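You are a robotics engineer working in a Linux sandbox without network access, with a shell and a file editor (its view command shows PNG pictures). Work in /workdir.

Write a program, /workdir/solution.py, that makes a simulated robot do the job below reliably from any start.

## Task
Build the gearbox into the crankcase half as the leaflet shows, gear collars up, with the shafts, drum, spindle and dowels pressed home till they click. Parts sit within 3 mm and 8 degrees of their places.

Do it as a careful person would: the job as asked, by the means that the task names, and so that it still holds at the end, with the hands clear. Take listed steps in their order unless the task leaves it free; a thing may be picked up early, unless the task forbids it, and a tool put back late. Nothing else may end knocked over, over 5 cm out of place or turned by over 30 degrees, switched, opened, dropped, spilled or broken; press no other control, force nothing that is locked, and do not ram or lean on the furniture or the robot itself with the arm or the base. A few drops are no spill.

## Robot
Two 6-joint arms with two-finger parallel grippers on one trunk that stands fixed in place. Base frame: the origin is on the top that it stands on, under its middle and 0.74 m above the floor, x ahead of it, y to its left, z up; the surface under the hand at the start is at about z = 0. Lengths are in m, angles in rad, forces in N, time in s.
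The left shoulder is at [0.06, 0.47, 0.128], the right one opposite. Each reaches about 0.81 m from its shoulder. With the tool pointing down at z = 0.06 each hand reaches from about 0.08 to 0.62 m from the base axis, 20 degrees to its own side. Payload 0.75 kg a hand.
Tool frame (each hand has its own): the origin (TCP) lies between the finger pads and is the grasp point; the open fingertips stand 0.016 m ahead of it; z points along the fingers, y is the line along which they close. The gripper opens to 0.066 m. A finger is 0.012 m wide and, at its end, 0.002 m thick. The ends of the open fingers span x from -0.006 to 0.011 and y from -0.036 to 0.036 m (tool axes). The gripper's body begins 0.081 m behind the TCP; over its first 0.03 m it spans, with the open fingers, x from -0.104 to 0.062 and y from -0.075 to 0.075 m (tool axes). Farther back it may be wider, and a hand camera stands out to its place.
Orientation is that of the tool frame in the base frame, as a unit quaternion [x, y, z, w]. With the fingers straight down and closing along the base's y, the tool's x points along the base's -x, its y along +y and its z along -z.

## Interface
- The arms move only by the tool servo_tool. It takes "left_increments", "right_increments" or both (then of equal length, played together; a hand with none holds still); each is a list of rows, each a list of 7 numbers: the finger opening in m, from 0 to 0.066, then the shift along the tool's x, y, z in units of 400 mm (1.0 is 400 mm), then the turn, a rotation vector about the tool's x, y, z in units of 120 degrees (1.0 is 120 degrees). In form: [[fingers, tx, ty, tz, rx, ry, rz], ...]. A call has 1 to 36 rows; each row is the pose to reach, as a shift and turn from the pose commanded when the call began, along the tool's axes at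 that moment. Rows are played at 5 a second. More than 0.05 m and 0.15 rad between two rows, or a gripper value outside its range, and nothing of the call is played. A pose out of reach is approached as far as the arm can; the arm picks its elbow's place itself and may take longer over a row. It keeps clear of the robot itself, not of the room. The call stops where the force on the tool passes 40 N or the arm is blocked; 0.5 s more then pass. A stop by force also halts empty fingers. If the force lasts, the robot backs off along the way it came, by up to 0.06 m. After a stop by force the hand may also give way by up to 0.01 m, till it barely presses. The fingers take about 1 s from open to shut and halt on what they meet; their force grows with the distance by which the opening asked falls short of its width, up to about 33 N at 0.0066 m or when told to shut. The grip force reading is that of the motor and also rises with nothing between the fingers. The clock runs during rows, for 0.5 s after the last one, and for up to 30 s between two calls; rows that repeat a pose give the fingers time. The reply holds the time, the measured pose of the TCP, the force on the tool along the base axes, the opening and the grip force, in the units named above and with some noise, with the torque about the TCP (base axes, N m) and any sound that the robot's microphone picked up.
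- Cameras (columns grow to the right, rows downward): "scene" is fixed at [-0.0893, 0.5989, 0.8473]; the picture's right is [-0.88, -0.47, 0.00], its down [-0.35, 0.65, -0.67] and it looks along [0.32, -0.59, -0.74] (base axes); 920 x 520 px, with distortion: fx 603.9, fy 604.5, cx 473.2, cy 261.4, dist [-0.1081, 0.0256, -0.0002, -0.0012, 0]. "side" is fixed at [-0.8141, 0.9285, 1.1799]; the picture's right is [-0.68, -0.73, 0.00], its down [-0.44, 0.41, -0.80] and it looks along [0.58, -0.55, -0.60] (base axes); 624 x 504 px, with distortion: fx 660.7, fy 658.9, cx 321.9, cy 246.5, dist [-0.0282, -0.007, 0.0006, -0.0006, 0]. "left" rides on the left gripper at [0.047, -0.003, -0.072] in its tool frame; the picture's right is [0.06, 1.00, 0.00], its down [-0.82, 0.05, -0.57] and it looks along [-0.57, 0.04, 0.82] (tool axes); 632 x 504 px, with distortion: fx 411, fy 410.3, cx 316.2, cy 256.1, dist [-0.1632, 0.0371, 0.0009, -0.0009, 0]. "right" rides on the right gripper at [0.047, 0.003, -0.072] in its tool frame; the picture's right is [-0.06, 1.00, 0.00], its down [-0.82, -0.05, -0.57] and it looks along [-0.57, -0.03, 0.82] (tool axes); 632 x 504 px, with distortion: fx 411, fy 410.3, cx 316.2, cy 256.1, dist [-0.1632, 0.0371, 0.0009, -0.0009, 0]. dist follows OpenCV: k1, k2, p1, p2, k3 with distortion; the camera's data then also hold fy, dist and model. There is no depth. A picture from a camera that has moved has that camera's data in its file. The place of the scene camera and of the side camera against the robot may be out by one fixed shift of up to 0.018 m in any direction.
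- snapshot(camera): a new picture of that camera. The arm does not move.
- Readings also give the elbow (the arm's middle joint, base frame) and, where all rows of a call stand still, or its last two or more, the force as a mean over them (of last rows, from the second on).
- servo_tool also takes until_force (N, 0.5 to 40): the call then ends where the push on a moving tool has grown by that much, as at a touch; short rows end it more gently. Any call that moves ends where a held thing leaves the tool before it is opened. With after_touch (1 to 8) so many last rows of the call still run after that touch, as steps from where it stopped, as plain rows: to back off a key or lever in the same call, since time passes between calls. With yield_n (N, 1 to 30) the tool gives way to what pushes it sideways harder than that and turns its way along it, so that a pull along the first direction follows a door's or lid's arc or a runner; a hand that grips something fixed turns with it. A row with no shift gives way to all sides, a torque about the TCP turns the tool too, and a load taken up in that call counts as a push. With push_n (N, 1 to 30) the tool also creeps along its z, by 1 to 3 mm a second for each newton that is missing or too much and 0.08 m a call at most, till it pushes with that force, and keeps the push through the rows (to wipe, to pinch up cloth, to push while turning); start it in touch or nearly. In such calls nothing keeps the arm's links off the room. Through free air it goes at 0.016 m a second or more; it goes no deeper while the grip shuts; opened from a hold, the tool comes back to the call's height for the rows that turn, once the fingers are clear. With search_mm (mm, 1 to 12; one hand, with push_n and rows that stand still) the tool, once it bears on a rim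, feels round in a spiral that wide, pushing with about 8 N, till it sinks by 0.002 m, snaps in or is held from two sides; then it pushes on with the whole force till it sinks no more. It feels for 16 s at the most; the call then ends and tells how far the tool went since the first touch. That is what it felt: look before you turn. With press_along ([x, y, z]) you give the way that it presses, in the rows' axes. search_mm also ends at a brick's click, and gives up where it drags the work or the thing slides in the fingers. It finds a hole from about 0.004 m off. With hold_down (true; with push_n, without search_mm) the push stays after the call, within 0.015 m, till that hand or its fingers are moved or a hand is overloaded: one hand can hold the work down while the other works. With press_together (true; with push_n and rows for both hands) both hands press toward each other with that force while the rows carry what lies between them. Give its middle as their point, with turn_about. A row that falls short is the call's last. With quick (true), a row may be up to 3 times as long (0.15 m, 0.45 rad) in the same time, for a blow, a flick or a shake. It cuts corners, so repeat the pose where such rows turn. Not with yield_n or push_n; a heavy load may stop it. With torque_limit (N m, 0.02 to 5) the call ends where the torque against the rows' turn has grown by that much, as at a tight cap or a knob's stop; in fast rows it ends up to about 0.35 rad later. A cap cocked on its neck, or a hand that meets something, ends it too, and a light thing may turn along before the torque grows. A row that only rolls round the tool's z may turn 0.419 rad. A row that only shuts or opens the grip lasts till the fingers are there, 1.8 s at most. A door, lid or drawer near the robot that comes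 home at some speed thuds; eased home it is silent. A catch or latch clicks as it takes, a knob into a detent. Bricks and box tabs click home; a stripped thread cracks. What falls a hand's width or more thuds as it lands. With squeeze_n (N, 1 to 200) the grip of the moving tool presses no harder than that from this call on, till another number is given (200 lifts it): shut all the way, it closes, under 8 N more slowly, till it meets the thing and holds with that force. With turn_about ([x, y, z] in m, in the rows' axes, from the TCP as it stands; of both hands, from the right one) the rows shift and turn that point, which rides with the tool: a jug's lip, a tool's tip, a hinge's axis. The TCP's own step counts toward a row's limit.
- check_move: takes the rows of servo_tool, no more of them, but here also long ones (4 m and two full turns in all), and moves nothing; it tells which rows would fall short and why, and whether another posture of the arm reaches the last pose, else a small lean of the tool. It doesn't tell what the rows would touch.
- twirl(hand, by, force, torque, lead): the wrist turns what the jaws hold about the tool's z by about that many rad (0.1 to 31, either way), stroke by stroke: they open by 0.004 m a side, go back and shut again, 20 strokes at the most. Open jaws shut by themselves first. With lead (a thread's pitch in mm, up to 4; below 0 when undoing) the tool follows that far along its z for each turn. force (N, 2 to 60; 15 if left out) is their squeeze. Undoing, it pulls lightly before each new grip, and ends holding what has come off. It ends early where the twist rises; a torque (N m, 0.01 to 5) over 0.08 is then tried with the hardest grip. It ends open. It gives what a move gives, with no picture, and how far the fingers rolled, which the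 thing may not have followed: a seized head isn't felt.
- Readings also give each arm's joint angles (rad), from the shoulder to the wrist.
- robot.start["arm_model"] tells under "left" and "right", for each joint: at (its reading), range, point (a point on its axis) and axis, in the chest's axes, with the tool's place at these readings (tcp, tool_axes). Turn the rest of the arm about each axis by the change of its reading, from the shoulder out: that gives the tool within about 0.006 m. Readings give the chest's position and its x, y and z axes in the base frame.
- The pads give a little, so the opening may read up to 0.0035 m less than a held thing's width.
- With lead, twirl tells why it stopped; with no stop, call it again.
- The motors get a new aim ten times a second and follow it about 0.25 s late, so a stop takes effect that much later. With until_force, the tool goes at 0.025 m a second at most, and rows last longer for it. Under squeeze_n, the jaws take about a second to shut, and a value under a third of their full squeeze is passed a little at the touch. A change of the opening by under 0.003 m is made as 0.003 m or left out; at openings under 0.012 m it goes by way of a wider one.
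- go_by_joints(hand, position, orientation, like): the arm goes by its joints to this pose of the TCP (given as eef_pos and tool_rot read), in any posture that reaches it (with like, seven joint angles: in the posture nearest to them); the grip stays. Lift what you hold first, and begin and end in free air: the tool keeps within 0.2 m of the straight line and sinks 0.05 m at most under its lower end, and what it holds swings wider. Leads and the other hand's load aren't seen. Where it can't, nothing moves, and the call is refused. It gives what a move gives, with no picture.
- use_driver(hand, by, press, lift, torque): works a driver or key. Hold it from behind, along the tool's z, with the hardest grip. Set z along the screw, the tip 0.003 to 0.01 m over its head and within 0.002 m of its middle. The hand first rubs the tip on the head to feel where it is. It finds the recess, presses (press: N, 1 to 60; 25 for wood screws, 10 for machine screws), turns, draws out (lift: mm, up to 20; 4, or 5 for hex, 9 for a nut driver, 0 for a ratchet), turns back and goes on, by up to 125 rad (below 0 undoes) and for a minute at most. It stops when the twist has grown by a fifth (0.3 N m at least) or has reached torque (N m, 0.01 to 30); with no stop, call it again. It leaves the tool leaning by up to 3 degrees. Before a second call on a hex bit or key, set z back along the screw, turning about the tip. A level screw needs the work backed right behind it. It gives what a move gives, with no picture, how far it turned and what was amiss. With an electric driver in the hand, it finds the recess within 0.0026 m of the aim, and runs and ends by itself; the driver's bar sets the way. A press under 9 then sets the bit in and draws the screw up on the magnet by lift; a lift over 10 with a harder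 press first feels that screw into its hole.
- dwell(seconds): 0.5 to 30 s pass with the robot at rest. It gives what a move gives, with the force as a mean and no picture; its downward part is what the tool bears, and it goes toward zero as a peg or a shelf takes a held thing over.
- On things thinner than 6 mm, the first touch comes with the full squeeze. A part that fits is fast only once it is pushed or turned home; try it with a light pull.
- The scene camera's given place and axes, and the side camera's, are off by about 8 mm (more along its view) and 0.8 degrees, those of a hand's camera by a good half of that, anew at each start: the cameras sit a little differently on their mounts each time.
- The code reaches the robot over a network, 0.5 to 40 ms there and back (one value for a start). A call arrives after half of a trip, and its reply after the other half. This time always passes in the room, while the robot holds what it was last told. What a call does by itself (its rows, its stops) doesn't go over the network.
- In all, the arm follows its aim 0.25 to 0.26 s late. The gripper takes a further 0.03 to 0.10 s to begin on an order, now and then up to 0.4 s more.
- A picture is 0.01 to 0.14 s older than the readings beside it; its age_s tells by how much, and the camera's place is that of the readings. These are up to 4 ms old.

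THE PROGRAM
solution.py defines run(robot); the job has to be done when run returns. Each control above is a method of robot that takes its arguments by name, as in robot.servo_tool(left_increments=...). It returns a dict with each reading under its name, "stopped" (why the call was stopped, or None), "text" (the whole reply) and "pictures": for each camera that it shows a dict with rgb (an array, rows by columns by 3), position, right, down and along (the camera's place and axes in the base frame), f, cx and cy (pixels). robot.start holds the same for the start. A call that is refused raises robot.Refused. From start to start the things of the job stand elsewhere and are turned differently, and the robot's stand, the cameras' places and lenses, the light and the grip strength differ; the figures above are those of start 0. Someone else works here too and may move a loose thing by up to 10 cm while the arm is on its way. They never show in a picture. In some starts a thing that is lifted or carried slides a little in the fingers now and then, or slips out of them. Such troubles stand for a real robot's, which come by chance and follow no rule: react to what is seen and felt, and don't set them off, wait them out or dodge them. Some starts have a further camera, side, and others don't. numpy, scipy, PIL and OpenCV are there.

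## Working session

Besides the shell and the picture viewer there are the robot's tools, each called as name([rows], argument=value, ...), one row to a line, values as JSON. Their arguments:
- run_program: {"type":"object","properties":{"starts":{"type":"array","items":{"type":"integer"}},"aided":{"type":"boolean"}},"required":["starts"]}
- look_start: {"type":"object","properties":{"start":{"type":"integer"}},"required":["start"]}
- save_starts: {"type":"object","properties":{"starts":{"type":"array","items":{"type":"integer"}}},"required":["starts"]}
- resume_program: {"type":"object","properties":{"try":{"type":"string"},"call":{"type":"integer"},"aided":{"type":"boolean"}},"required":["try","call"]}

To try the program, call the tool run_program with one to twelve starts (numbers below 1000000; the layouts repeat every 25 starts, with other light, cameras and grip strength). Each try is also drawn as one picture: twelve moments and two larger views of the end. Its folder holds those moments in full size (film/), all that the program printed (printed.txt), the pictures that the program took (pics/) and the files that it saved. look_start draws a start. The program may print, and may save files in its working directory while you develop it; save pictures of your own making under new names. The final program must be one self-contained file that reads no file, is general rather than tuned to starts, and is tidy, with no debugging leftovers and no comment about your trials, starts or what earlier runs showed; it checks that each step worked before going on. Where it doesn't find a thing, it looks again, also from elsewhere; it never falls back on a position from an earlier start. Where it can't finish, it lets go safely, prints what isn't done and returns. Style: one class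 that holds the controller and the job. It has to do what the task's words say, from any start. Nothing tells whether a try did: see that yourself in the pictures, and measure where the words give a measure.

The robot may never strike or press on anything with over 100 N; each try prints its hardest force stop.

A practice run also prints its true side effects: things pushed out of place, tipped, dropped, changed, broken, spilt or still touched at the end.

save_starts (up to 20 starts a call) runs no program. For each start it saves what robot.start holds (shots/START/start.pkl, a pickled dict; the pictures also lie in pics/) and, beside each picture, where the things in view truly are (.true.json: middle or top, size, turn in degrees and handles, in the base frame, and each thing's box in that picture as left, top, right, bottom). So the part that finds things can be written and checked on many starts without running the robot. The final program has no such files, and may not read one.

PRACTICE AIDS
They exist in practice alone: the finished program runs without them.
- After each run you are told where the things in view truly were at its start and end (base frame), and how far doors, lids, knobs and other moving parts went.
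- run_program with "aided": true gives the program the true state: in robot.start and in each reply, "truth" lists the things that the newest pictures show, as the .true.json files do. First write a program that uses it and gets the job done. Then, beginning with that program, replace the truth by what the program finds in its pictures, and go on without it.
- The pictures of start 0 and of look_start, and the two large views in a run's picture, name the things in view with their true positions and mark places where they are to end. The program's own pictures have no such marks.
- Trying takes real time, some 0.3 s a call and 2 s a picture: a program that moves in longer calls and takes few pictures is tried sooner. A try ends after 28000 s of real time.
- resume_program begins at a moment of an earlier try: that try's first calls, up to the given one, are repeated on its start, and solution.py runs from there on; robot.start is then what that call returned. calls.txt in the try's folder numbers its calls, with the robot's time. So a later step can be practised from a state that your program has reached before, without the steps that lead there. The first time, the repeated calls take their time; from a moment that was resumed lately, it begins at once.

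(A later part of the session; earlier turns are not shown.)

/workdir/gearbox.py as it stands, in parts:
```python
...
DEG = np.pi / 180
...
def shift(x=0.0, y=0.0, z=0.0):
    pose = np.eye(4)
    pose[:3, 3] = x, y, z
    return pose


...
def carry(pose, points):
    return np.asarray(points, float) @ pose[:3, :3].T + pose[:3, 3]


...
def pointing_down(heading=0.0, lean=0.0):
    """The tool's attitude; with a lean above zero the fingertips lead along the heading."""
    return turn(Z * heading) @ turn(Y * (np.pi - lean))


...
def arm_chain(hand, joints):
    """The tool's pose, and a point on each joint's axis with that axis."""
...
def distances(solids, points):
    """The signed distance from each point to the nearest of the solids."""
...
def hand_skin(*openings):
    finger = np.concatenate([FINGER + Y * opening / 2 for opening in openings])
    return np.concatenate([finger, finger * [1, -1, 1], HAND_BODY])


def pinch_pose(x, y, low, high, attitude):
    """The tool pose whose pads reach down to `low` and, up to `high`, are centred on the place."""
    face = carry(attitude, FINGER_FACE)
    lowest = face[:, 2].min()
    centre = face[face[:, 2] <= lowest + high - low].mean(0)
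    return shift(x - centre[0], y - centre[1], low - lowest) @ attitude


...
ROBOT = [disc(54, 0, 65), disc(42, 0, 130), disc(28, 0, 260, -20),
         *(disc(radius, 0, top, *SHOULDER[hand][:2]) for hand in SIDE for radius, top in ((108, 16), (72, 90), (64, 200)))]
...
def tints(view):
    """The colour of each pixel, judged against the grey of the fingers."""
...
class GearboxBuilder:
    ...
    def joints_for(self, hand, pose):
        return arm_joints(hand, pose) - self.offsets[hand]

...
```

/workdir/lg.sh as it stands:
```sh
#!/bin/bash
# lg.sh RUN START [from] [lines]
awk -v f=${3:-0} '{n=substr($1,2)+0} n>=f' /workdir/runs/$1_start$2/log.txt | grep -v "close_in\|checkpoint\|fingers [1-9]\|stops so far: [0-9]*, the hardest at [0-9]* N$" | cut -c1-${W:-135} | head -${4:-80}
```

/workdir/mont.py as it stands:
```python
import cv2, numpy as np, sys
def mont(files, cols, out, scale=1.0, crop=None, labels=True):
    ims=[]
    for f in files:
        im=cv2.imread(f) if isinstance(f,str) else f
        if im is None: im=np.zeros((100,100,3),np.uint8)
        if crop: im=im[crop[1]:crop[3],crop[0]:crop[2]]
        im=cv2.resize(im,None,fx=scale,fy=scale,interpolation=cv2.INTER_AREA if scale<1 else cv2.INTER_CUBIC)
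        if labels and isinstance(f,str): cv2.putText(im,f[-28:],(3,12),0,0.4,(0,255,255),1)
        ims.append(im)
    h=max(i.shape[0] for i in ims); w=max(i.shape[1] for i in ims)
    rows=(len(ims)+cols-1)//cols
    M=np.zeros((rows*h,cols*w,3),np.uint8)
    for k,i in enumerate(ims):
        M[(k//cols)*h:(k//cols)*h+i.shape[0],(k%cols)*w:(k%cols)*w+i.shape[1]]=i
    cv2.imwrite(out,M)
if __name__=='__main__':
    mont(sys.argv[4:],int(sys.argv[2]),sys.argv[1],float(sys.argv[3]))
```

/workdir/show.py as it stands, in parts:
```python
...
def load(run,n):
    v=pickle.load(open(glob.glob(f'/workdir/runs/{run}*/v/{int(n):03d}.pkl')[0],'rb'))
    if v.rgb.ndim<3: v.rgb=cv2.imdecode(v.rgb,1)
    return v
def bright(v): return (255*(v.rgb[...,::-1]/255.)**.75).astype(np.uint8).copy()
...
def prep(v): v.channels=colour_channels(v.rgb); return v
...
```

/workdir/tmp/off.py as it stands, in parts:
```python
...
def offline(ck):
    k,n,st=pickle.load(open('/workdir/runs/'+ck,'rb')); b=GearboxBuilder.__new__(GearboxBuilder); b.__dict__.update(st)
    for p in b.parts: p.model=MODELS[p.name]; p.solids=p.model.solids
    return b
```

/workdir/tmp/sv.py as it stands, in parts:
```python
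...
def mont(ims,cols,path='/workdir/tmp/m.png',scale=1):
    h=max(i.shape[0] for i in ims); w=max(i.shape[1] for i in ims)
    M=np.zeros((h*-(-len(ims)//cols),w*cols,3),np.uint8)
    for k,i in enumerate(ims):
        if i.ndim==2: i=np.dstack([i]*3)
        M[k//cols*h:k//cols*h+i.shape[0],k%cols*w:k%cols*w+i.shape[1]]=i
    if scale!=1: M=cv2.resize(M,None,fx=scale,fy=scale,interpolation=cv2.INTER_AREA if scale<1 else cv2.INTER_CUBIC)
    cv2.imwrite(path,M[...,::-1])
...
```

```bash
cd /workdir && grep -n "SLIPPED" runs/040_start104/log.txt; W=170 ./lg.sh 040 104 0 2000 | grep -B8 -A12 "SLIPPED" | grep -v "lean" | head -90;  W=170 ./lg.sh 040 104 560 2000 | grep -v look_down | head -60
```

```text
52:[155 190s] SLIPPED largest countershaft gear width 0.0 at [ 328.2 -309.9   43.8]
194:[423 473s] SLIPPED shift fork width 0.0 at [599.3 229.5  40.3]
277:[561 651s] SLIPPED thrust washer width 0.0 at [ 511.9 -263.7  168.2]
[135 172s]    <servo_tool> None | heard: snap
[139 174s] STAGE 1 mainshaft done
[139 177s] plan largest countershaft gear [ 329.3 -309.5    8. ] cost 1.9 right (-130, 10) to [370.  -90.1  40. ] 2s
[143 183s]    rest moved [-0.5  0.7  0.2] rot [-0.2  0.  -1.3] tilt 0.0 found 0.70  
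[145 185s]    rest moved [-0.2  0.  -0.4] rot [-0.1  0.  -0.4] tilt 0.0 found 0.68  
[154 189s]    fingers 0 -> 57.1 tool moved [-0.2 -0.   0.1]
[155 190s]    <servo_tool> stopped in row 8 (right hand): the held thing left the tool; the commanded pose is now the measured one | stopped in row 8 (right hand): the he
[155 190s] SLIPPED largest countershaft gear width 0.0 at [ 328.2 -309.9   43.8]
[156 191s] FORGET largest countershaft gear
[158 194s] look_down 328.0 -310.0 250 right missing ['largest countershaft gear']
[158 197s] plan largest countershaft gear [ 328.3 -311.5    8. ] cost 1.9 right (-130, 10) to [370.  -90.1  40. ] 2s
[160 201s]    rest moved [-0.4 -0.1  0.1] rot [-0.4  0.  -2.6] tilt 0.0 found 0.70  
[162 203s]    rest moved [-0.2  0.1 -0.1] rot [ 0.1 -0.   0.8] tilt 0.0 found 0.68  
[167 206s]    fingers 0 -> 56.7 tool moved [-0.9 -0.7 -1.5]
[169 208s]    held moved [ 0.  -0.9 -0.7] rot [ 0.1 -0.3  0. ] tilt 1.0 found 0.67  w 56.7
[172 214s]    held moved [-0.1  0.  -0. ] rot [ 0.1  0.  -0. ] tilt 0.4 found 0.66  w 56.7
[174 217s]    held moved [ 0. -0.  0.] rot [ 0.1  0.  -0. ] tilt 0.4 found 0.65  w 56.7
[174 217s]    drift [ 0.1  0.5 -0.3] 0.61
[178 220s]    TAP from [ 0.2 -0.6  4.5] to [ 1.   0.9 -0.3] q2 1.38
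--
[407 462s]    drift [-0.1 -1.   0.1] 0.44
[407 462s]    seat moved [0.1 0.3 0.3] rot [-0.3 -0.2  0.6] tilt 0.2 found 0.63  drop 0.7 -> up 0.3
[408 463s] STAGE 7 small countershaft gear done
[408 463s] plan shift fork [588.4 237.9   8. ] cost 10.7 left (-40, 30) to [405.5 -69.7  82. ] 0s
[411 467s]    rest moved [-2.7  1.  -0.7] rot [-0.3  0.  -0.5] tilt 0.0 found 0.72  
[413 468s]    rest moved [ 1.2 -0.8 -1.2] rot [-0. -0. -0.] tilt 0.0 found 0.57  
[422 472s]    fingers 0 -> 14.7 tool moved [-0.3 -0.3  0. ]
[423 473s]    <servo_tool> stopped in row 8 (left hand): the held thing left the tool; the commanded pose is now the measured one | stopped in row 8 (left hand): the held
[423 473s] SLIPPED shift fork width 0.0 at [599.3 229.5  40.3]
[424 473s] FORGET shift fork
[426 477s] look_down 582.0 244.0 250 left missing ['shift fork']
[426 478s] plan shift fork [585.1 239.1   8. ] cost 9.6 left (-40, 30) to [405.5 -69.7  82. ] 0s
[428 481s]    rest moved [-2.2 -0.1 -0.5] rot [ 0.3 -0.   0.5] tilt 0.0 found 0.73  
[430 483s]    rest moved [ 1.1 -0.8 -1. ] rot [-0.9 -0.  -1.6] tilt 0.0 found 0.54  
[433 484s]    fingers 0 -> 14.7 tool moved [0.4 0.1 0.2]
[435 486s]    held moved [ 0.1 -0.1 -0.2] rot [-0.2  0.9 -0.6] tilt 2.4 found 0.43  w 14.7
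[437 489s]    held moved [ 0.2 -0.1 -0.2] rot [-0.1  0.  -0.2] tilt 0.4 found 0.42  w 14.7
[439 491s]    held moved [ 0.3 -0.2 -0.3] rot [-0.   0.3 -0.1] tilt 0.2 found 0.44  w 14.7
[439 492s]    drift [-1.6 -0.7  0.2] 0.61
[445 496s]    TAP from [-0.2  0.1  3. ] to [-0.2 -0.2 -0.3] q2 0.94
--
[549 634s]    seat moved [-0.1  0.1  0.7] rot [-0.2 -0.3  0.1] tilt 0.4 found 0.64  drop 0.7 -> up 0.7
[550 635s] STAGE 10 smallest countershaft gear done
[550 640s] plan thrust washer [ 518.8 -272.    25. ] cost 8.4 right (-20, 10) to [369.6 -50.1 101. ] 5s
[552 644s]    rest moved [-0.4  0.2 -1.2] rot [-0.1  0.  -0.7] tilt 0.0 found 0.76  
[554 645s]    rest moved [ 0.4  0.3 -0.5] rot [-0.1  0.  -0.3] tilt 0.0 found 0.67  
[558 647s]    fingers 0 -> 24.6 tool moved [ 0.1  0.5 -0.5]
[560 649s]    held moved [ 0.5  0.3 -0.1] rot [-0.1  1.8  0. ] tilt 2.2 found 0.65  w 24.6
[561 651s]    <servo_tool> stopped in row 6 (right hand): the held thing left the tool; the commanded pose is now the measured one | stopped in row 6 (right hand): the he
[561 651s] SLIPPED thrust washer width 0.0 at [ 511.9 -263.7  168.2]
[561 651s] FORGET thrust washer
[563 653s] look_down 504.0 -266.0 250 right missing ['thrust washer']
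[565 655s] look_down 506.0 -168.0 250 right missing ['thrust washer']
[567 658s] look_down 596.0 -302.0 250 right missing ['thrust washer']
[569 661s] look_down 322.0 -406.0 250 right missing ['thrust washer']
[571 664s] look_down 712.0 -304.0 250 right missing ['thrust washer']
[573 667s] look_down 224.0 -294.0 250 right missing ['thrust washer']
[577 673s] look_down 696.0 220.0 250 left missing ['thrust washer']
[581 678s] look_down 286.0 -200.0 250 right missing ['thrust washer']
[584 682s] look_down 536.0 140.0 250 left missing ['thrust washer']
[587 687s] look_down 36.0 -340.0 250 right missing ['thrust washer']
[590 691s] look_down 622.0 484.0 250 left missing ['thrust washer']
[560 649s]    held moved [ 0.5  0.3 -0.1] rot [-0.1  1.8  0. ] tilt 2.2 found 0.65  w 24.6
[561 651s]    <servo_tool> stopped in row 6 (right hand): the held thing left the tool; the commanded pose is now the measured one | stopped in row 6 (right hand): the he
[561 651s] SLIPPED thrust washer width 0.0 at [ 511.9 -263.7  168.2]
[561 651s] FORGET thrust washer
[635 849s] plan thrust washer [ 424.5 -180.3   10.6] cost 8.4 right (90, 10) to [369.6 -50.1 101. ] 90s
[639 867s]    rest moved [0. 0. 0.] rot [-0. -0.  0.] tilt 7.0 found 0.21  MISSING
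[641 869s] FORGET thrust washer
[662 912s] plan thrust washer [ 520.2 -273.2   25. ] cost 8.4 right (-20, 10) to [369.6 -50.1 101. ] 4s
[664 915s]    rest moved [0. 0. 0.] rot [-0.  0. -0.] tilt 0.0 found 0.15  MISSING
[666 917s] FORGET thrust washer
[703 979s]    <servo_tool> None | the right upper arm leant on something, up to 7 N
[741 1037s] plan thrust washer [ 531.2 -327.     1. ] cost inf 4s
[741 1037s] FORGET thrust washer
[808 1144s]    <servo_tool> stopped in row 9 (right hand): the arm was blocked (upper arm on something outside); the commanded pose is now the measured one | the right up
[809 1145s]    <servo_tool> stopped in row 4 (right hand): the arm was blocked (upper arm on something outside); the commanded pose is now the measured one | the right up
[810 1150s] plan thrust washer [ 536.6 -317.9    1. ] cost inf 4s
[810 1150s] FORGET thrust washer
[810 1156s] plan thrust washer [ 517.7 -228.7    1. ] cost inf 5s
[810 1156s] FORGET thrust washer
[811 1161s]    <servo_tool> None | the right upper arm leant on something, up to 13 N / hardest press of base, trunk or arm so far: 50 N / stops so far: 2
[813 1164s]    <servo_tool> None | hardest press of base, trunk or arm so far: 50 N / stops so far: 2
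[815 1166s]    <servo_tool> None | hardest press of base, trunk or arm so far: 50 N / stops so far: 2
[817 1168s]    <servo_tool> None | hardest press of base, trunk or arm so far: 50 N / stops so far: 2
[819 1170s]    <servo_tool> None | hardest press of base, trunk or arm so far: 50 N / stops so far: 2
[821 1172s]    <servo_tool> None | hardest press of base, trunk or arm so far: 50 N / stops so far: 2
[823 1175s]    <servo_tool> None | hardest press of base, trunk or arm so far: 50 N / stops so far: 2
[824 1177s]    <servo_tool> None | hardest press of base, trunk or arm so far: 50 N / stops so far: 2
[825 1178s]    <servo_tool> None | hardest press of base, trunk or arm so far: 50 N / stops so far: 2
[827 1180s]    <servo_tool> None | hardest press of base, trunk or arm so far: 50 N / stops so far: 2
[828 1182s]    <servo_tool> None | hardest press of base, trunk or arm so far: 50 N / stops so far: 2
[830 1184s]    <servo_tool> None | hardest press of base, trunk or arm so far: 50 N / stops so far: 2
[832 1187s]    <servo_tool> None | hardest press of base, trunk or arm so far: 50 N / stops so far: 2
[834 1190s]    <servo_tool> None | hardest press of base, trunk or arm so far: 50 N / stops so far: 2
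[836 1193s]    <servo_tool> None | hardest press of base, trunk or arm so far: 50 N / stops so far: 2
[837 1195s]    <servo_tool> None | hardest press of base, trunk or arm so far: 50 N / stops so far: 2
[838 1198s]    <servo_tool> None | hardest press of base, trunk or arm so far: 50 N / stops so far: 2
[840 1200s]    <servo_tool> None | hardest press of base, trunk or arm so far: 50 N / stops so far: 2
[842 1203s]    <servo_tool> None | hardest press of base, trunk or arm so far: 50 N / stops so far: 2
[844 1205s]    <servo_tool> None | hardest press of base, trunk or arm so far: 50 N / stops so far: 2
[846 1208s]    <servo_tool> None | hardest press of base, trunk or arm so far: 50 N / stops so far: 2
[848 1212s]    <servo_tool> None | hardest press of base, trunk or arm so far: 50 N / stops so far: 2
[849 1217s] plan thrust washer [ 532.2 -331.6    1. ] cost inf 4s
[849 1217s] FORGET thrust washer
[850 1221s]    <servo_tool> None | hardest press of base, trunk or arm so far: 50 N / stops so far: 2
[852 1223s]    <servo_tool> None | hardest press of base, trunk or arm so far: 50 N / stops so far: 2
[854 1225s]    <servo_tool> None | hardest press of base, trunk or arm so far: 50 N / stops so far: 2
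[856 1227s]    <servo_tool> None | hardest press of base, trunk or arm so far: 50 N / stops so far: 2
[858 1230s]    <servo_tool> None | hardest press of base, trunk or arm so far: 50 N / stops so far: 2
[860 1234s]    <servo_tool> None | hardest press of base, trunk or arm so far: 50 N / stops so far: 2
[862 1237s]    <servo_tool> None | hardest press of base, trunk or arm so far: 50 N / stops so far: 2
[863 1240s]    <servo_tool> None | hardest press of base, trunk or arm so far: 50 N / stops so far: 2
[865 1244s]    <servo_tool> None | hardest press of base, trunk or arm so far: 50 N / stops so far: 2
[866 1247s]    <servo_tool> None | hardest press of base, trunk or arm so far: 50 N / stops so far: 2
[868 1251s]    <servo_tool> None | hardest press of base, trunk or arm so far: 50 N / stops so far: 2
[869 1253s]    <servo_tool> None | hardest press of base, trunk or arm so far: 50 N / stops so far: 2
[871 1256s]    <servo_tool> None | hardest press of base, trunk or arm so far: 50 N / stops so far: 2
[872 1258s]    <servo_tool> None | hardest press of base, trunk or arm so far: 50 N / stops so far: 2
[874 1262s]    <servo_tool> None | hardest press of base, trunk or arm so far: 50 N / stops so far: 2
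[876 1265s]    <servo_tool> None | hardest press of base, trunk or arm so far: 50 N / stops so far: 2
[877 1266s]    <servo_tool> None | hardest press of base, trunk or arm so far: 50 N / stops so far: 2
```

```bash
cd /workdir && cat > tmp/a.py <<'EOF'
from tmp.off import *
b=offline('040_start105/ck18.pkl') if 0 else offline('040_start105/ck17.pkl'); part=b.parts[17]
T=pinch_pose(200,291,1.3,8.7,pointing_down(-90*DEG,45*DEG))
for dz in (0,4):
  P=carry(shift(z=dz)@T,hand_skin(22)); j=b.joints_for('left',shift(z=dz)@T); print(j,arm_chain('left',j)[1])
  for s in ROBOT[-6:]: print(s,distances([s],P).min())
EOF
python -m tmp.a; cat show.py ov.py; grep -h "robot's body" runs/*/log.txt | wc -l;  grep -l "robot's body" runs/*/log.txt
```

```text
[ 0.2 -0.1  2.8  1.4  0.8 -2.5] [[ 60.  470.  127.9]
 [ 60.  470.  127.9]
 [ 77.8 465.8 433.2]
 [199.2 437.2 160.3]
 [199.2 437.2 160.3]
 [199.2 437.2 160.3]]
(np.float64(60.0), np.float64(470.0), 0.0, 0.0, 0.0, 108, 0, 16) 34.712727
(np.float64(60.0), np.float64(470.0), 0.0, 0.0, 0.0, 72, 0, 90) 26.972588
(np.float64(60.0), np.float64(470.0), 0.0, 0.0, 0.0, 64, 0, 200) 34.972588
(np.float64(60.0), np.float64(-470.0), 0.0, 0.0, 0.0, 108, 0, 16) 652.5776
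(np.float64(60.0), np.float64(-470.0), 0.0, 0.0, 0.0, 72, 0, 90) 680.397
(np.float64(60.0), np.float64(-470.0), 0.0, 0.0, 0.0, 64, 0, 200) 684.01263
[ 0.2 -0.2  2.8  1.4  0.8 -2.4] [[ 60.  470.  127.9]
 [ 60.  470.  127.9]
 [ 70.4 467.6 433.6]
 [199.2 437.2 164.3]
 [199.2 437.2 164.3]
 [199.2 437.2 164.3]]
(np.float64(60.0), np.float64(470.0), 0.0, 0.0, 0.0, 108, 0, 16) 38.464973
(np.float64(60.0), np.float64(470.0), 0.0, 0.0, 0.0, 72, 0, 90) 26.972588
(np.float64(60.0), np.float64(470.0), 0.0, 0.0, 0.0, 64, 0, 200) 34.972588
(np.float64(60.0), np.float64(-470.0), 0.0, 0.0, 0.0, 108, 0, 16) 652.5776
(np.float64(60.0), np.float64(-470.0), 0.0, 0.0, 0.0, 72, 0, 90) 680.86194
(np.float64(60.0), np.float64(-470.0), 0.0, 0.0, 0.0, 64, 0, 200) 684.01263
"""Dev: montage of saved views. usage: show.py run n n n..."""
import sys,glob,pickle
from gearbox import *
from mont import mont
def load(run,n):
    v=pickle.load(open(glob.glob(f'/workdir/runs/{run}*/v/{int(n):03d}.pkl')[0],'rb'))
    if v.rgb.ndim<3: v.rgb=cv2.imdecode(v.rgb,1)
    return v
def bright(v): return (255*(v.rgb[...,::-1]/255.)**.75).astype(np.uint8).copy()
def overlay(v,shape,poses,size=320,scale=1.5,text=''):
    pts=[project(v,carry(T,visible_edges(v,shape,T,1.)[0])) for T in poses]
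    allp=np.concatenate(pts); c=(allp.min(0)+allp.max(0))/2 if len(allp) else np.array([316,200.])
    if len(allp): scale=min(4,size/(np.ptp(allp,axis=0).max()+30))
    M=np.array([[scale,0,size/2-c[0]*scale],[0,scale,size/2-c[1]*scale]]); im=cv2.warpAffine(bright(v),M,(size,size),flags=cv2.INTER_CUBIC)
    for p,col in zip(pts[::-1],((0,255,0),(0,0,255),(255,0,0))):
        for q in p*scale+M[:,2]: cv2.circle(im,tuple((q*16).round().astype(int)),8,col,-1,cv2.LINE_AA,4)
    cv2.putText(im,text,(3,14),0,.45,(0,255,255),1); return im
def prep(v): v.channels=colour_channels(v.rgb); return v
if __name__=='__main__':
    ims=[]
    for n in sys.argv[2:]:
        v=load(sys.argv[1],n); im=bright(v); cv2.putText(im,f'{n} {v.tag}',(3,14),0,.5,(0,255,255),1); ims.append(im)
    mont(ims,3,'/workdir/tmp/m.png')
"""Dev: overlays (red expected, green fitted). usage: ov.py run n n n..."""
from show import *
ims=[]
for n in sys.argv[2:]:
    v=prep(load(sys.argv[1],n)); ims.append(overlay(v,MODELS[v.name],[v.expect,v.fitted],400,text=f'{n} {v.tag} {v.name}'))
mont(ims,4,'/workdir/tmp/m.png')
123
runs/020_start3/log.txt
runs/021_start3/log.txt
runs/033_start4/log.txt
runs/033_start9/log.txt
runs/038_start6/log.txt
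runs/040_start105/log.txt
```

```bash
cd /workdir && for f in $(grep -l "left the tool" runs/*/log.txt); do echo "== $f  picks: $(grep -c 'fingers 0 -> [1-9]' $f)"; grep -B4 -A2 "left the tool" $f | grep "fingers 0\|left the tool\|SLIPPED\|held\|plan" | cut -c1-130; done; ls runs | wc -l; for f in runs/03[3-9]*/log.txt runs/04*/log.txt; do echo -n "$(echo $f | cut -d/ -f2):$(grep -c 'fingers 0 -> [1-9]' $f) "; done
```

```text
== runs/023_start3/log.txt  picks: 1
[100 99s]    <servo_tool> stopped in row 3 (left hand): the held thing left the tool; the commanded pose is now the measured one |
== runs/032_start15/log.txt  picks: 4
[238 299s]    fingers 0 -> 9.2 tool moved [-0.1  0.1 -0.1]
[240 302s]    held moved [-9.  -0.9  1. ] rot [ 0.   8.4 -0.3] tilt 99.3 found 0.45  w 9.2
[241 305s]    <servo_tool> stopped in row 8 (left hand): the held thing left the tool; the commanded pose is now the measured one 
[241 305s] SLIPPED case dowel width 0.0 at [358.4 271.5  69.2]
== runs/037_start4/log.txt  picks: 1
[346 358s]    <servo_tool> stopped in row 10 (right hand): the held thing left the tool; the commanded pose is now the measured on
== runs/038_start4/log.txt  picks: 1
[236 252s]    <servo_tool> stopped in row 6 (left hand): the held thing left the tool; the commanded pose is now the measured one 
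== runs/038_start8/log.txt  picks: 1
[387 364s]    <servo_tool> stopped in row 9 (left hand): the held thing left the tool; the commanded pose is now the measured one 
== runs/039_start10/log.txt  picks: 21
[391 428s]    fingers 0 -> 40.5 tool moved [-1.1  6.6 -0.2]
[393 430s]    held moved [0.7 0.5 0.7] rot [ 0.3 10.9 -0.2] tilt 11.2 found 0.29  w 40.5
[394 431s]    <servo_tool> stopped in row 6 (right hand): the held thing left the tool; the commanded pose is now the measured one
[394 431s] SLIPPED large mainshaft gear width 0.0 at [ 270.5 -165.7  157.8]
[569 645s]    fingers 0 -> 29.2 tool moved [-0.1 -0.7 -0.1]
[571 647s]    held moved [-0.5  0.8  0. ] rot [-0.1 -0.2  0. ] tilt 89.6 found 0.74  w 29.2
[572 649s]    <servo_tool> stopped in row 5 (left hand): the held thing left the tool; the commanded pose is now the measured one 
[572 649s] SLIPPED shift drum width 0.0 at [240.1 266.6 152.3]
== runs/040_start102/log.txt  picks: 11
[458 503s]    fingers 0 -> 14.9 tool moved [-2.3  1.   0.3]
[459 505s]    <servo_tool> stopped in row 8 (right hand): the held thing left the tool; the commanded pose is now the measured one
[459 505s] SLIPPED shift fork width 0.0 at [406.3 -21.2 131.7]
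== runs/040_start104/log.txt  picks: 14
[154 189s]    fingers 0 -> 57.1 tool moved [-0.2 -0.   0.1]
[155 190s]    <servo_tool> stopped in row 8 (right hand): the held thing left the tool; the commanded pose is now the measured one
[155 190s] SLIPPED largest countershaft gear width 0.0 at [ 328.2 -309.9   43.8]
[422 472s]    fingers 0 -> 14.7 tool moved [-0.3 -0.3  0. ]
[423 473s]    <servo_tool> stopped in row 8 (left hand): the held thing left the tool; the commanded pose is now the measured one 
[423 473s] SLIPPED shift fork width 0.0 at [599.3 229.5  40.3]
[558 647s]    fingers 0 -> 24.6 tool moved [ 0.1  0.5 -0.5]
[560 649s]    held moved [ 0.5  0.3 -0.1] rot [-0.1  1.8  0. ] tilt 2.2 found 0.65  w 24.6
[561 651s]    <servo_tool> stopped in row 6 (right hand): the held thing left the tool; the commanded pose is now the measured one
[561 651s] SLIPPED thrust washer width 0.0 at [ 511.9 -263.7  168.2]
91
033_start1:4 033_start2:22 033_start3:14 033_start4:2 033_start5:18 033_start6:33 033_start8:18 033_start9:37 034_start2:1 034_start3:1 034_start5:1 034_start6:1 034_start8:1 034_start9:1 035_start2:0 035_start3:0 035_start4:0 035_start5:0 035_start6:0 035_start7:0 035_start8:0 035_start9:0 036_start2:1 036_start3:1 036_start4:1 036_start6:1 037_start2:1 037_start4:1 037_start6:1 037_start8:1 038_start2:1 038_start4:1 038_start6:1 038_start8:1 039_start10:21 039_start11:22 039_start12:3 039_start14:26 040_start100:2 040_start101:25 040_start102:11 040_start103:23 040_start104:14 040_start105:19 
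```

```bash
cd /workdir && cat > tmp/a.py <<'EOF'
from show import *
PAL=np.array([[0,0,0],[200,120,40],[0,0,220],[170,170,170],[30,70,120],[0,220,220]],np.uint8)
ims=[]
for n in (554,563,565):
    v=prep(load('040_start104',n)); ims+= [bright(v)]
for n in (554,563,565):
    v=prep(load('040_start104',n)); ims+= [PAL[tints(v)]]
mont(ims,3,'/workdir/tmp/m.png')
EOF
python -m tmp.a
```

```text
(no output)
```

View /workdir/tmp/m.png

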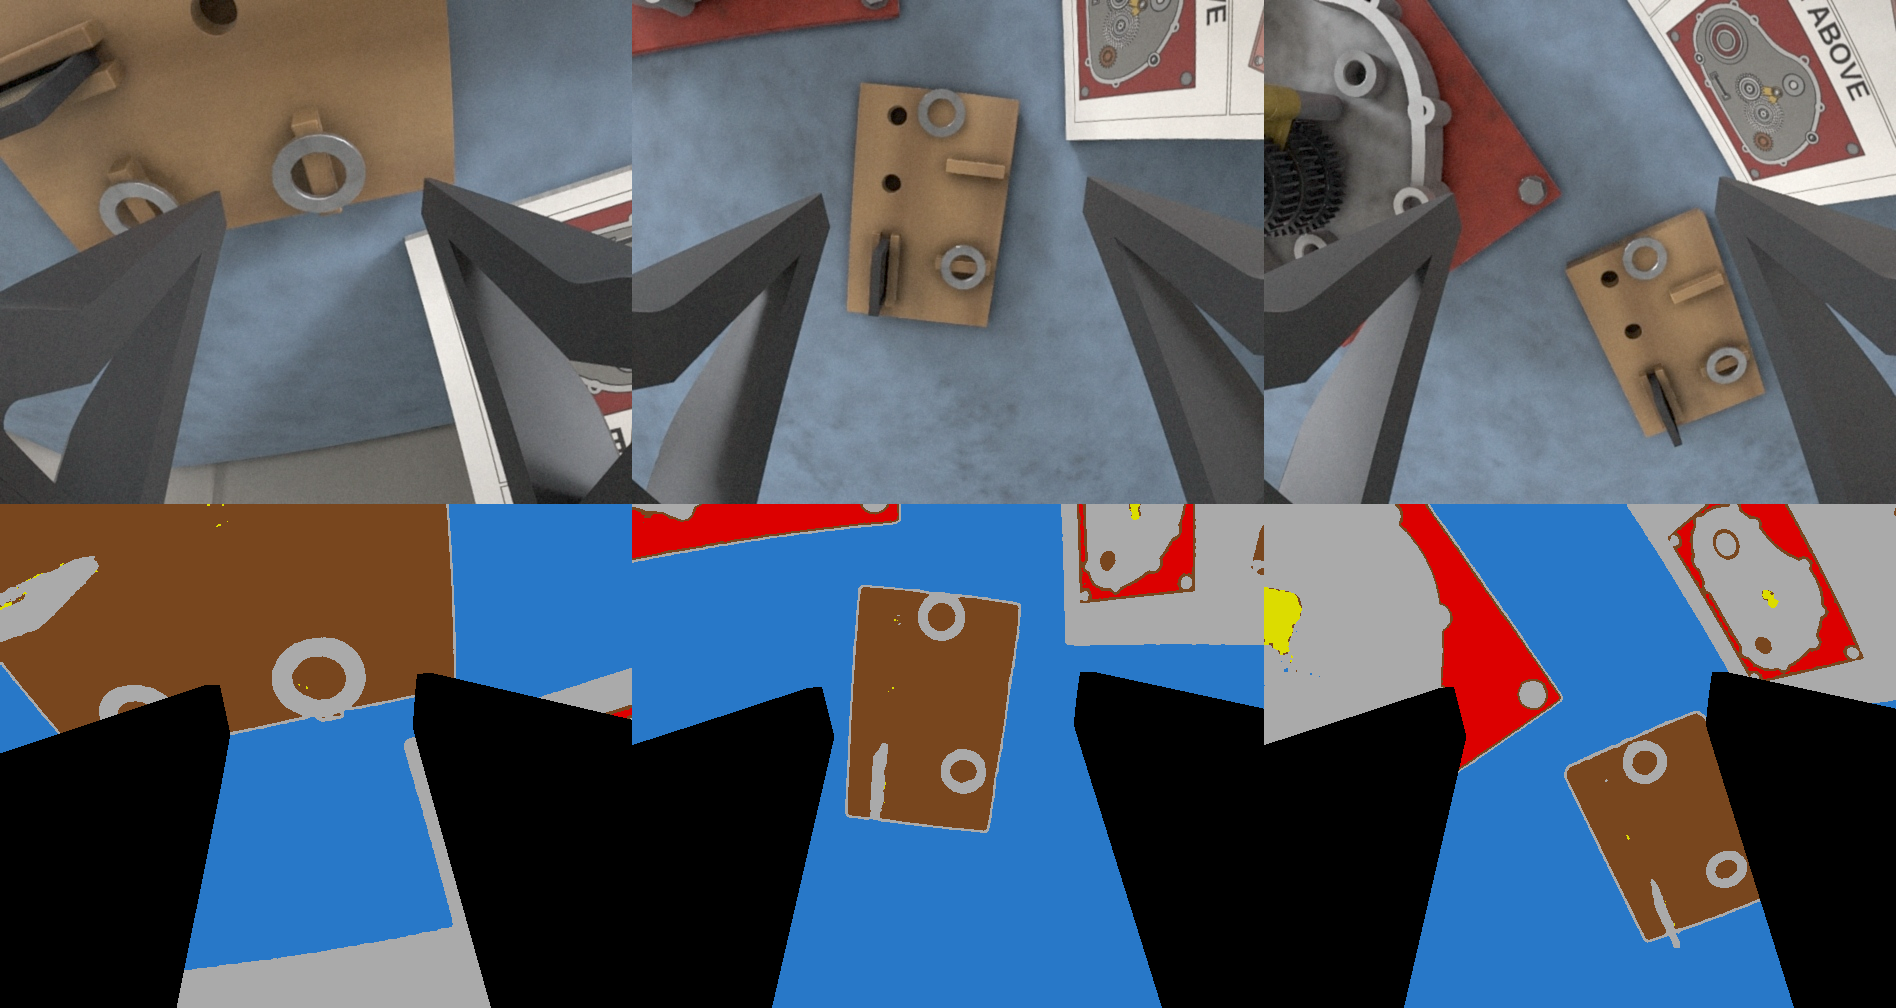

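```bash
cd /workdir && for f in runs/039*/log.txt runs/040*/log.txt; do echo $f; awk '/plan shift fork/{p=1} /STAGE/{p=0} p' $f | grep "plan\|seat\|lower\|held" | awk '/held/{h=$0; next} /lower/{print h} {print}' | cut -d']' -f2- | cut -c1-125; done 2>/dev/null | head -90
```

```text
runs/039_start10/log.txt
 plan shift fork [113.1  83.3   8. ] cost 7.9 right (-50, -40) to [419.2 -20.5  65.9] 0s
    held moved [-0.1  0.1  0.2] rot [ 0.1  0.5 -0. ] tilt 0.6 found 0.74  w 14.5
    lower 4 to 66.2 got 66.9
    seat moved [-0.1  0.3 -0.1] rot [ 0.3  0.2 -0.5] tilt 0.2 found 0.65  drop 0.7 -> up -0.1
 plan shift fork [278.3 161.4   8. ] cost 5.7 left (-160, 20) to [419.2 -20.5  81.9] 1s
    held moved [-0.  -0.   0.2] rot [ 0.2 -0.7 -0.1] tilt 0.6 found 0.44  w 14.5
    lower 2 to 81.9 got 81.1
    seat moved [ 0.   0.1 -1.3] rot [-0.6 -1.  -0.3] tilt 1.1 found 0.37  drop 0.0 -> up 0.4
runs/039_start11/log.txt
 plan shift fork [ 43.9 239.9   8. ] cost 12.3 left (180, 40) to [147.2  -4.7   0. ] 1s
    held moved [-0.7 -0.2 -0.5] rot [-0.1 -0.6  0.2] tilt 0.3 found 0.41  w 14.8
    lower 2 to 7.5 got 9.1
 plan shift fork [160. -20.   8.] cost 7.2 right (-150, 30) to [355.8 -69.9  65.9] 0s
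    held moved [ 0.1 -0.1  0.1] rot [0.1 0.  0. ] tilt 0.3 found 0.51  w 14.8
    lower 4 to 66.2 got 66.8
    seat moved [-0.1  0.1  0.2] rot [ 0.  -0.4  0.6] tilt 0.5 found 0.44  drop 0.6 -> up 0.2
 plan shift fork [166.8  79.    8. ] cost 5.5 right (120, 30) to [355.8 -69.9  81.9] 1s
    held moved [ 0.1 -0.2  0.1] rot [ 0.  -0.1  0.3] tilt 0.5 found 0.63  w 14.8
    lower 3 to 81.9 got 82.3
    seat moved [ 0.3 -0.   0.4] rot [ 0.2 -0.9  0.4] tilt 0.9 found 0.45  drop 0.3 -> up 0.4
runs/039_start12/log.txt
runs/039_start14/log.txt
 plan shift fork [ 55.7 158.2   8. ] cost 13.5 left (-170, 40) to [124.3  80.5   0. ] 2s
    held moved [-0.  -0.2 -0. ] rot [ 0.1 -0.2 -0.1] tilt 0.4 found 0.52  w 14.7
    lower 2 to 7.5 got 8.9
 plan shift fork [120. 100.   8.] cost 9.4 left (140, 30) to [360.8 -68.5  66. ] 0s
    held moved [0.  0.2 0. ] rot [ 0.1  0.4 -0.1] tilt 0.4 found 0.74  w 14.7
    lower 3 to 67.0 got 67.0
    seat moved [ 0.1 -0.1  0.5] rot [ 0.2 -0.  -0.1] tilt 0.2 found 0.45  drop 0.0 -> up 0.5
 plan shift fork [196.1  22.    8. ] cost 5.2 right (130, 10) to [360.8 -68.5  82. ] 1s
    held moved [-0.   0.1  0. ] rot [-0.1 -0.  -0.1] tilt 0.2 found 0.54  w 14.7
    lower 3 to 82.1 got 86.6
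    seat moved [-0.2 -0.2 -2.5] rot [-1.9 -2.8  0.4] tilt 3.4 found 0.52  drop 4.5 -> up 4.5
 plan shift fork [343.5 -58.6  95.2] cost 5.4 right (0, 10) to [360.8 -68.5  82. ] 3s
    held moved [-0.   0.1 -0.1] rot [-0.4  0.7 -0.5] tilt 1.1 found 0.49  w 14.5
    lower 5 to 82.4 got 81.7
    seat moved [ 0.2 -0.1 -0.1] rot [-0.2 -0.1 -0.2] tilt 0.2 found 0.45  drop 0.0 -> up -0.1
runs/040_start100/log.txt
runs/040_start101/log.txt
 plan shift fork [196.2  56.4   8. ] cost 14.9 right (160, 10) to [417.5 -18.   65.9] 1s
    held moved [ 0.5  0.  -0.3] rot [-0.2 -0.6  0.3] tilt 0.7 found 0.27  w 14.7
    lower 10 to 66.3 got 69.9
    seat moved [ 0.  -0.1 -0.4] rot [ 1.8 -0.2  6.3] tilt 0.6 found 0.45  drop 3.6 -> up 5.6
 plan shift fork [399.1 -25.9  79.6] cost 11.3 right (-60, -50) to [417.5 -18.   65.9] 2s
    held moved [-0.1  0.1 -0. ] rot [ 0.3  0.4 -0.2] tilt 0.7 found 0.81  w 13.8
    lower 8 to 67.0 got 65.8
    seat moved [-0.2 -0.2  0.2] rot [ 0.1 -0.1 -0.1] tilt 0.1 found 0.65  drop 0.0 -> up 0.2
 plan shift fork [372.9 256.3   8. ] cost 7.2 left (-90, 20) to [417.5 -18.   81.9] 1s
    held moved [-0.   0.1  0.2] rot [ 0.1 -0.3 -0.1] tilt 0.2 found 0.47  w 14.4
    lower 5 to 82.5 got 86.0
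    seat moved [ 0.1  0.  -1.1] rot [0.8 2.1 0.4] tilt 2.2 found 0.43  drop 3.4 -> up 4.1
 plan shift fork [400.5  -8.7  94.5] cost 10.6 right (-70, -40) to [417.5 -18.   81.9] 1s
    held moved [-0.2  0.5 -1.2] rot [ 0.2  1.3 -0.3] tilt 1.5 found 0.65  w 14.7
    lower 5 to 82.9 got 80.9
    seat moved [ 0.1 -0.1  0.2] rot [ 0.6 -0.1 -0.7] tilt 0.2 found 0.68  drop 0.0 -> up 0.2
runs/040_start102/log.txt
 plan shift fork [116.3 297.1   8. ] cost 14.0 left (170, 40) to [188.7  -3.5   0. ] 3s
    held moved [ 0. -0. -0.] rot [-0.5  0.2 -0.2] tilt 0.2 found 0.52  w 14.9
    lower 2 to 7.5 got 9.5
 plan shift fork [200. -20.   8.] cost 8.8 right (-150, 20) to [409.3 -19.6  66. ] 1s
    held moved [-0.4  0.6 -0.5] rot [ 0.1 -0.3 -0.1] tilt 0.6 found 0.52  w 14.7
    lower 5 to 66.6 got 65.6
    seat moved [-0.2  0.  -0.2] rot [ 0.4 -0.3  0.9] tilt 0.3 found 0.45  drop 0.0 -> up -0.2
 plan shift fork [519.8   4.5   8. ] cost 11.2 left (-30, 30) to [409.3 -19.6  82. ] 1s
    held moved [-0.  -0.1 -0.1] rot [0.4 0.1 0.3] tilt 0.1 found 0.47  w 14.9
    lower 5 to 81.8 got 86.5
    seat moved [ 0.   0.4 -3. ] rot [ 3.2 -3.4  1.6] tilt 4.0 found 0.47  drop 4.8 -> up 5.5
 plan shift fork [392.8  -8.3  96.2] cost 10.6 right (50, 20) to [409.3 -19.6  82. ] 2s
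runs/040_start103/log.txt
 plan shift fork [136.3  21.9   8. ] cost 16.2 left (-40, -30) to [410.2 -21.   66. ] 2s
    held moved [-0.   0.1  0. ] rot [-0.1 -0.2 -0.1] tilt 0.4 found 0.58  w 14.8
    lower 6 to 66.5 got 65.8
    seat moved [ 0.3 -0.1  0.1] rot [-0.1 -0.1 -0. ] tilt 0.2 found 0.61  drop 0.0 -> up 0.1
 plan shift fork [232.6 296.8   8. ] cost 11.4 left (60, 20) to [410.2 -21.   82. ] 0s
    held moved [-0.1  0.   0. ] rot [-0.2  0.1 -0. ] tilt 0.3 found 0.52  w 14.6
    lower 2 to 82.2 got 81.8
    seat moved [ 0.4  0.  -0.2] rot [-0.3 -0.   0.1] tilt 0.3 found 0.47  drop 0.0 -> up -0.2
runs/040_start104/log.txt
 plan shift fork [293.  142.2   8. ] cost 19.1 left (50, 40) to [405.5 -69.7  66. ] 4s
    held moved [-0.   0.2  0. ] rot [ 0.2  0.2 -0.2] tilt 0.2 found 0.48  w 14.7
    lower 7 to 65.4 got 64.9
    seat moved [ 0.  -0.   0.4] rot [ 1.1 -0.6 -0.3] tilt 1.1 found 0.41  drop 0.0 -> up 0.4
 plan shift fork [588.4 237.9   8. ] cost 10.7 left (-40, 30) to [405.5 -69.7  82. ] 0s
 plan shift fork [585.1 239.1   8. ] cost 9.6 left (-40, 30) to [405.5 -69.7  82. ] 0s
    held moved [ 0.3 -0.2 -0.3] rot [-0.   0.3 -0.1] tilt 0.2 found 0.44  w 14.7
    lower 5 to 82.1 got 82.2
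    seat moved [0.2 0.1 0. ] rot [-0.8 -0.1 -1.8] tilt 0.3 found 0.42  drop 0.1 -> up 0.0
runs/040_start105/log.txt
 plan shift fork [218.4 -53.5   8. ] cost 8.3 right (-140, 30) to [414.7 -19.9  65.9] 1s
```

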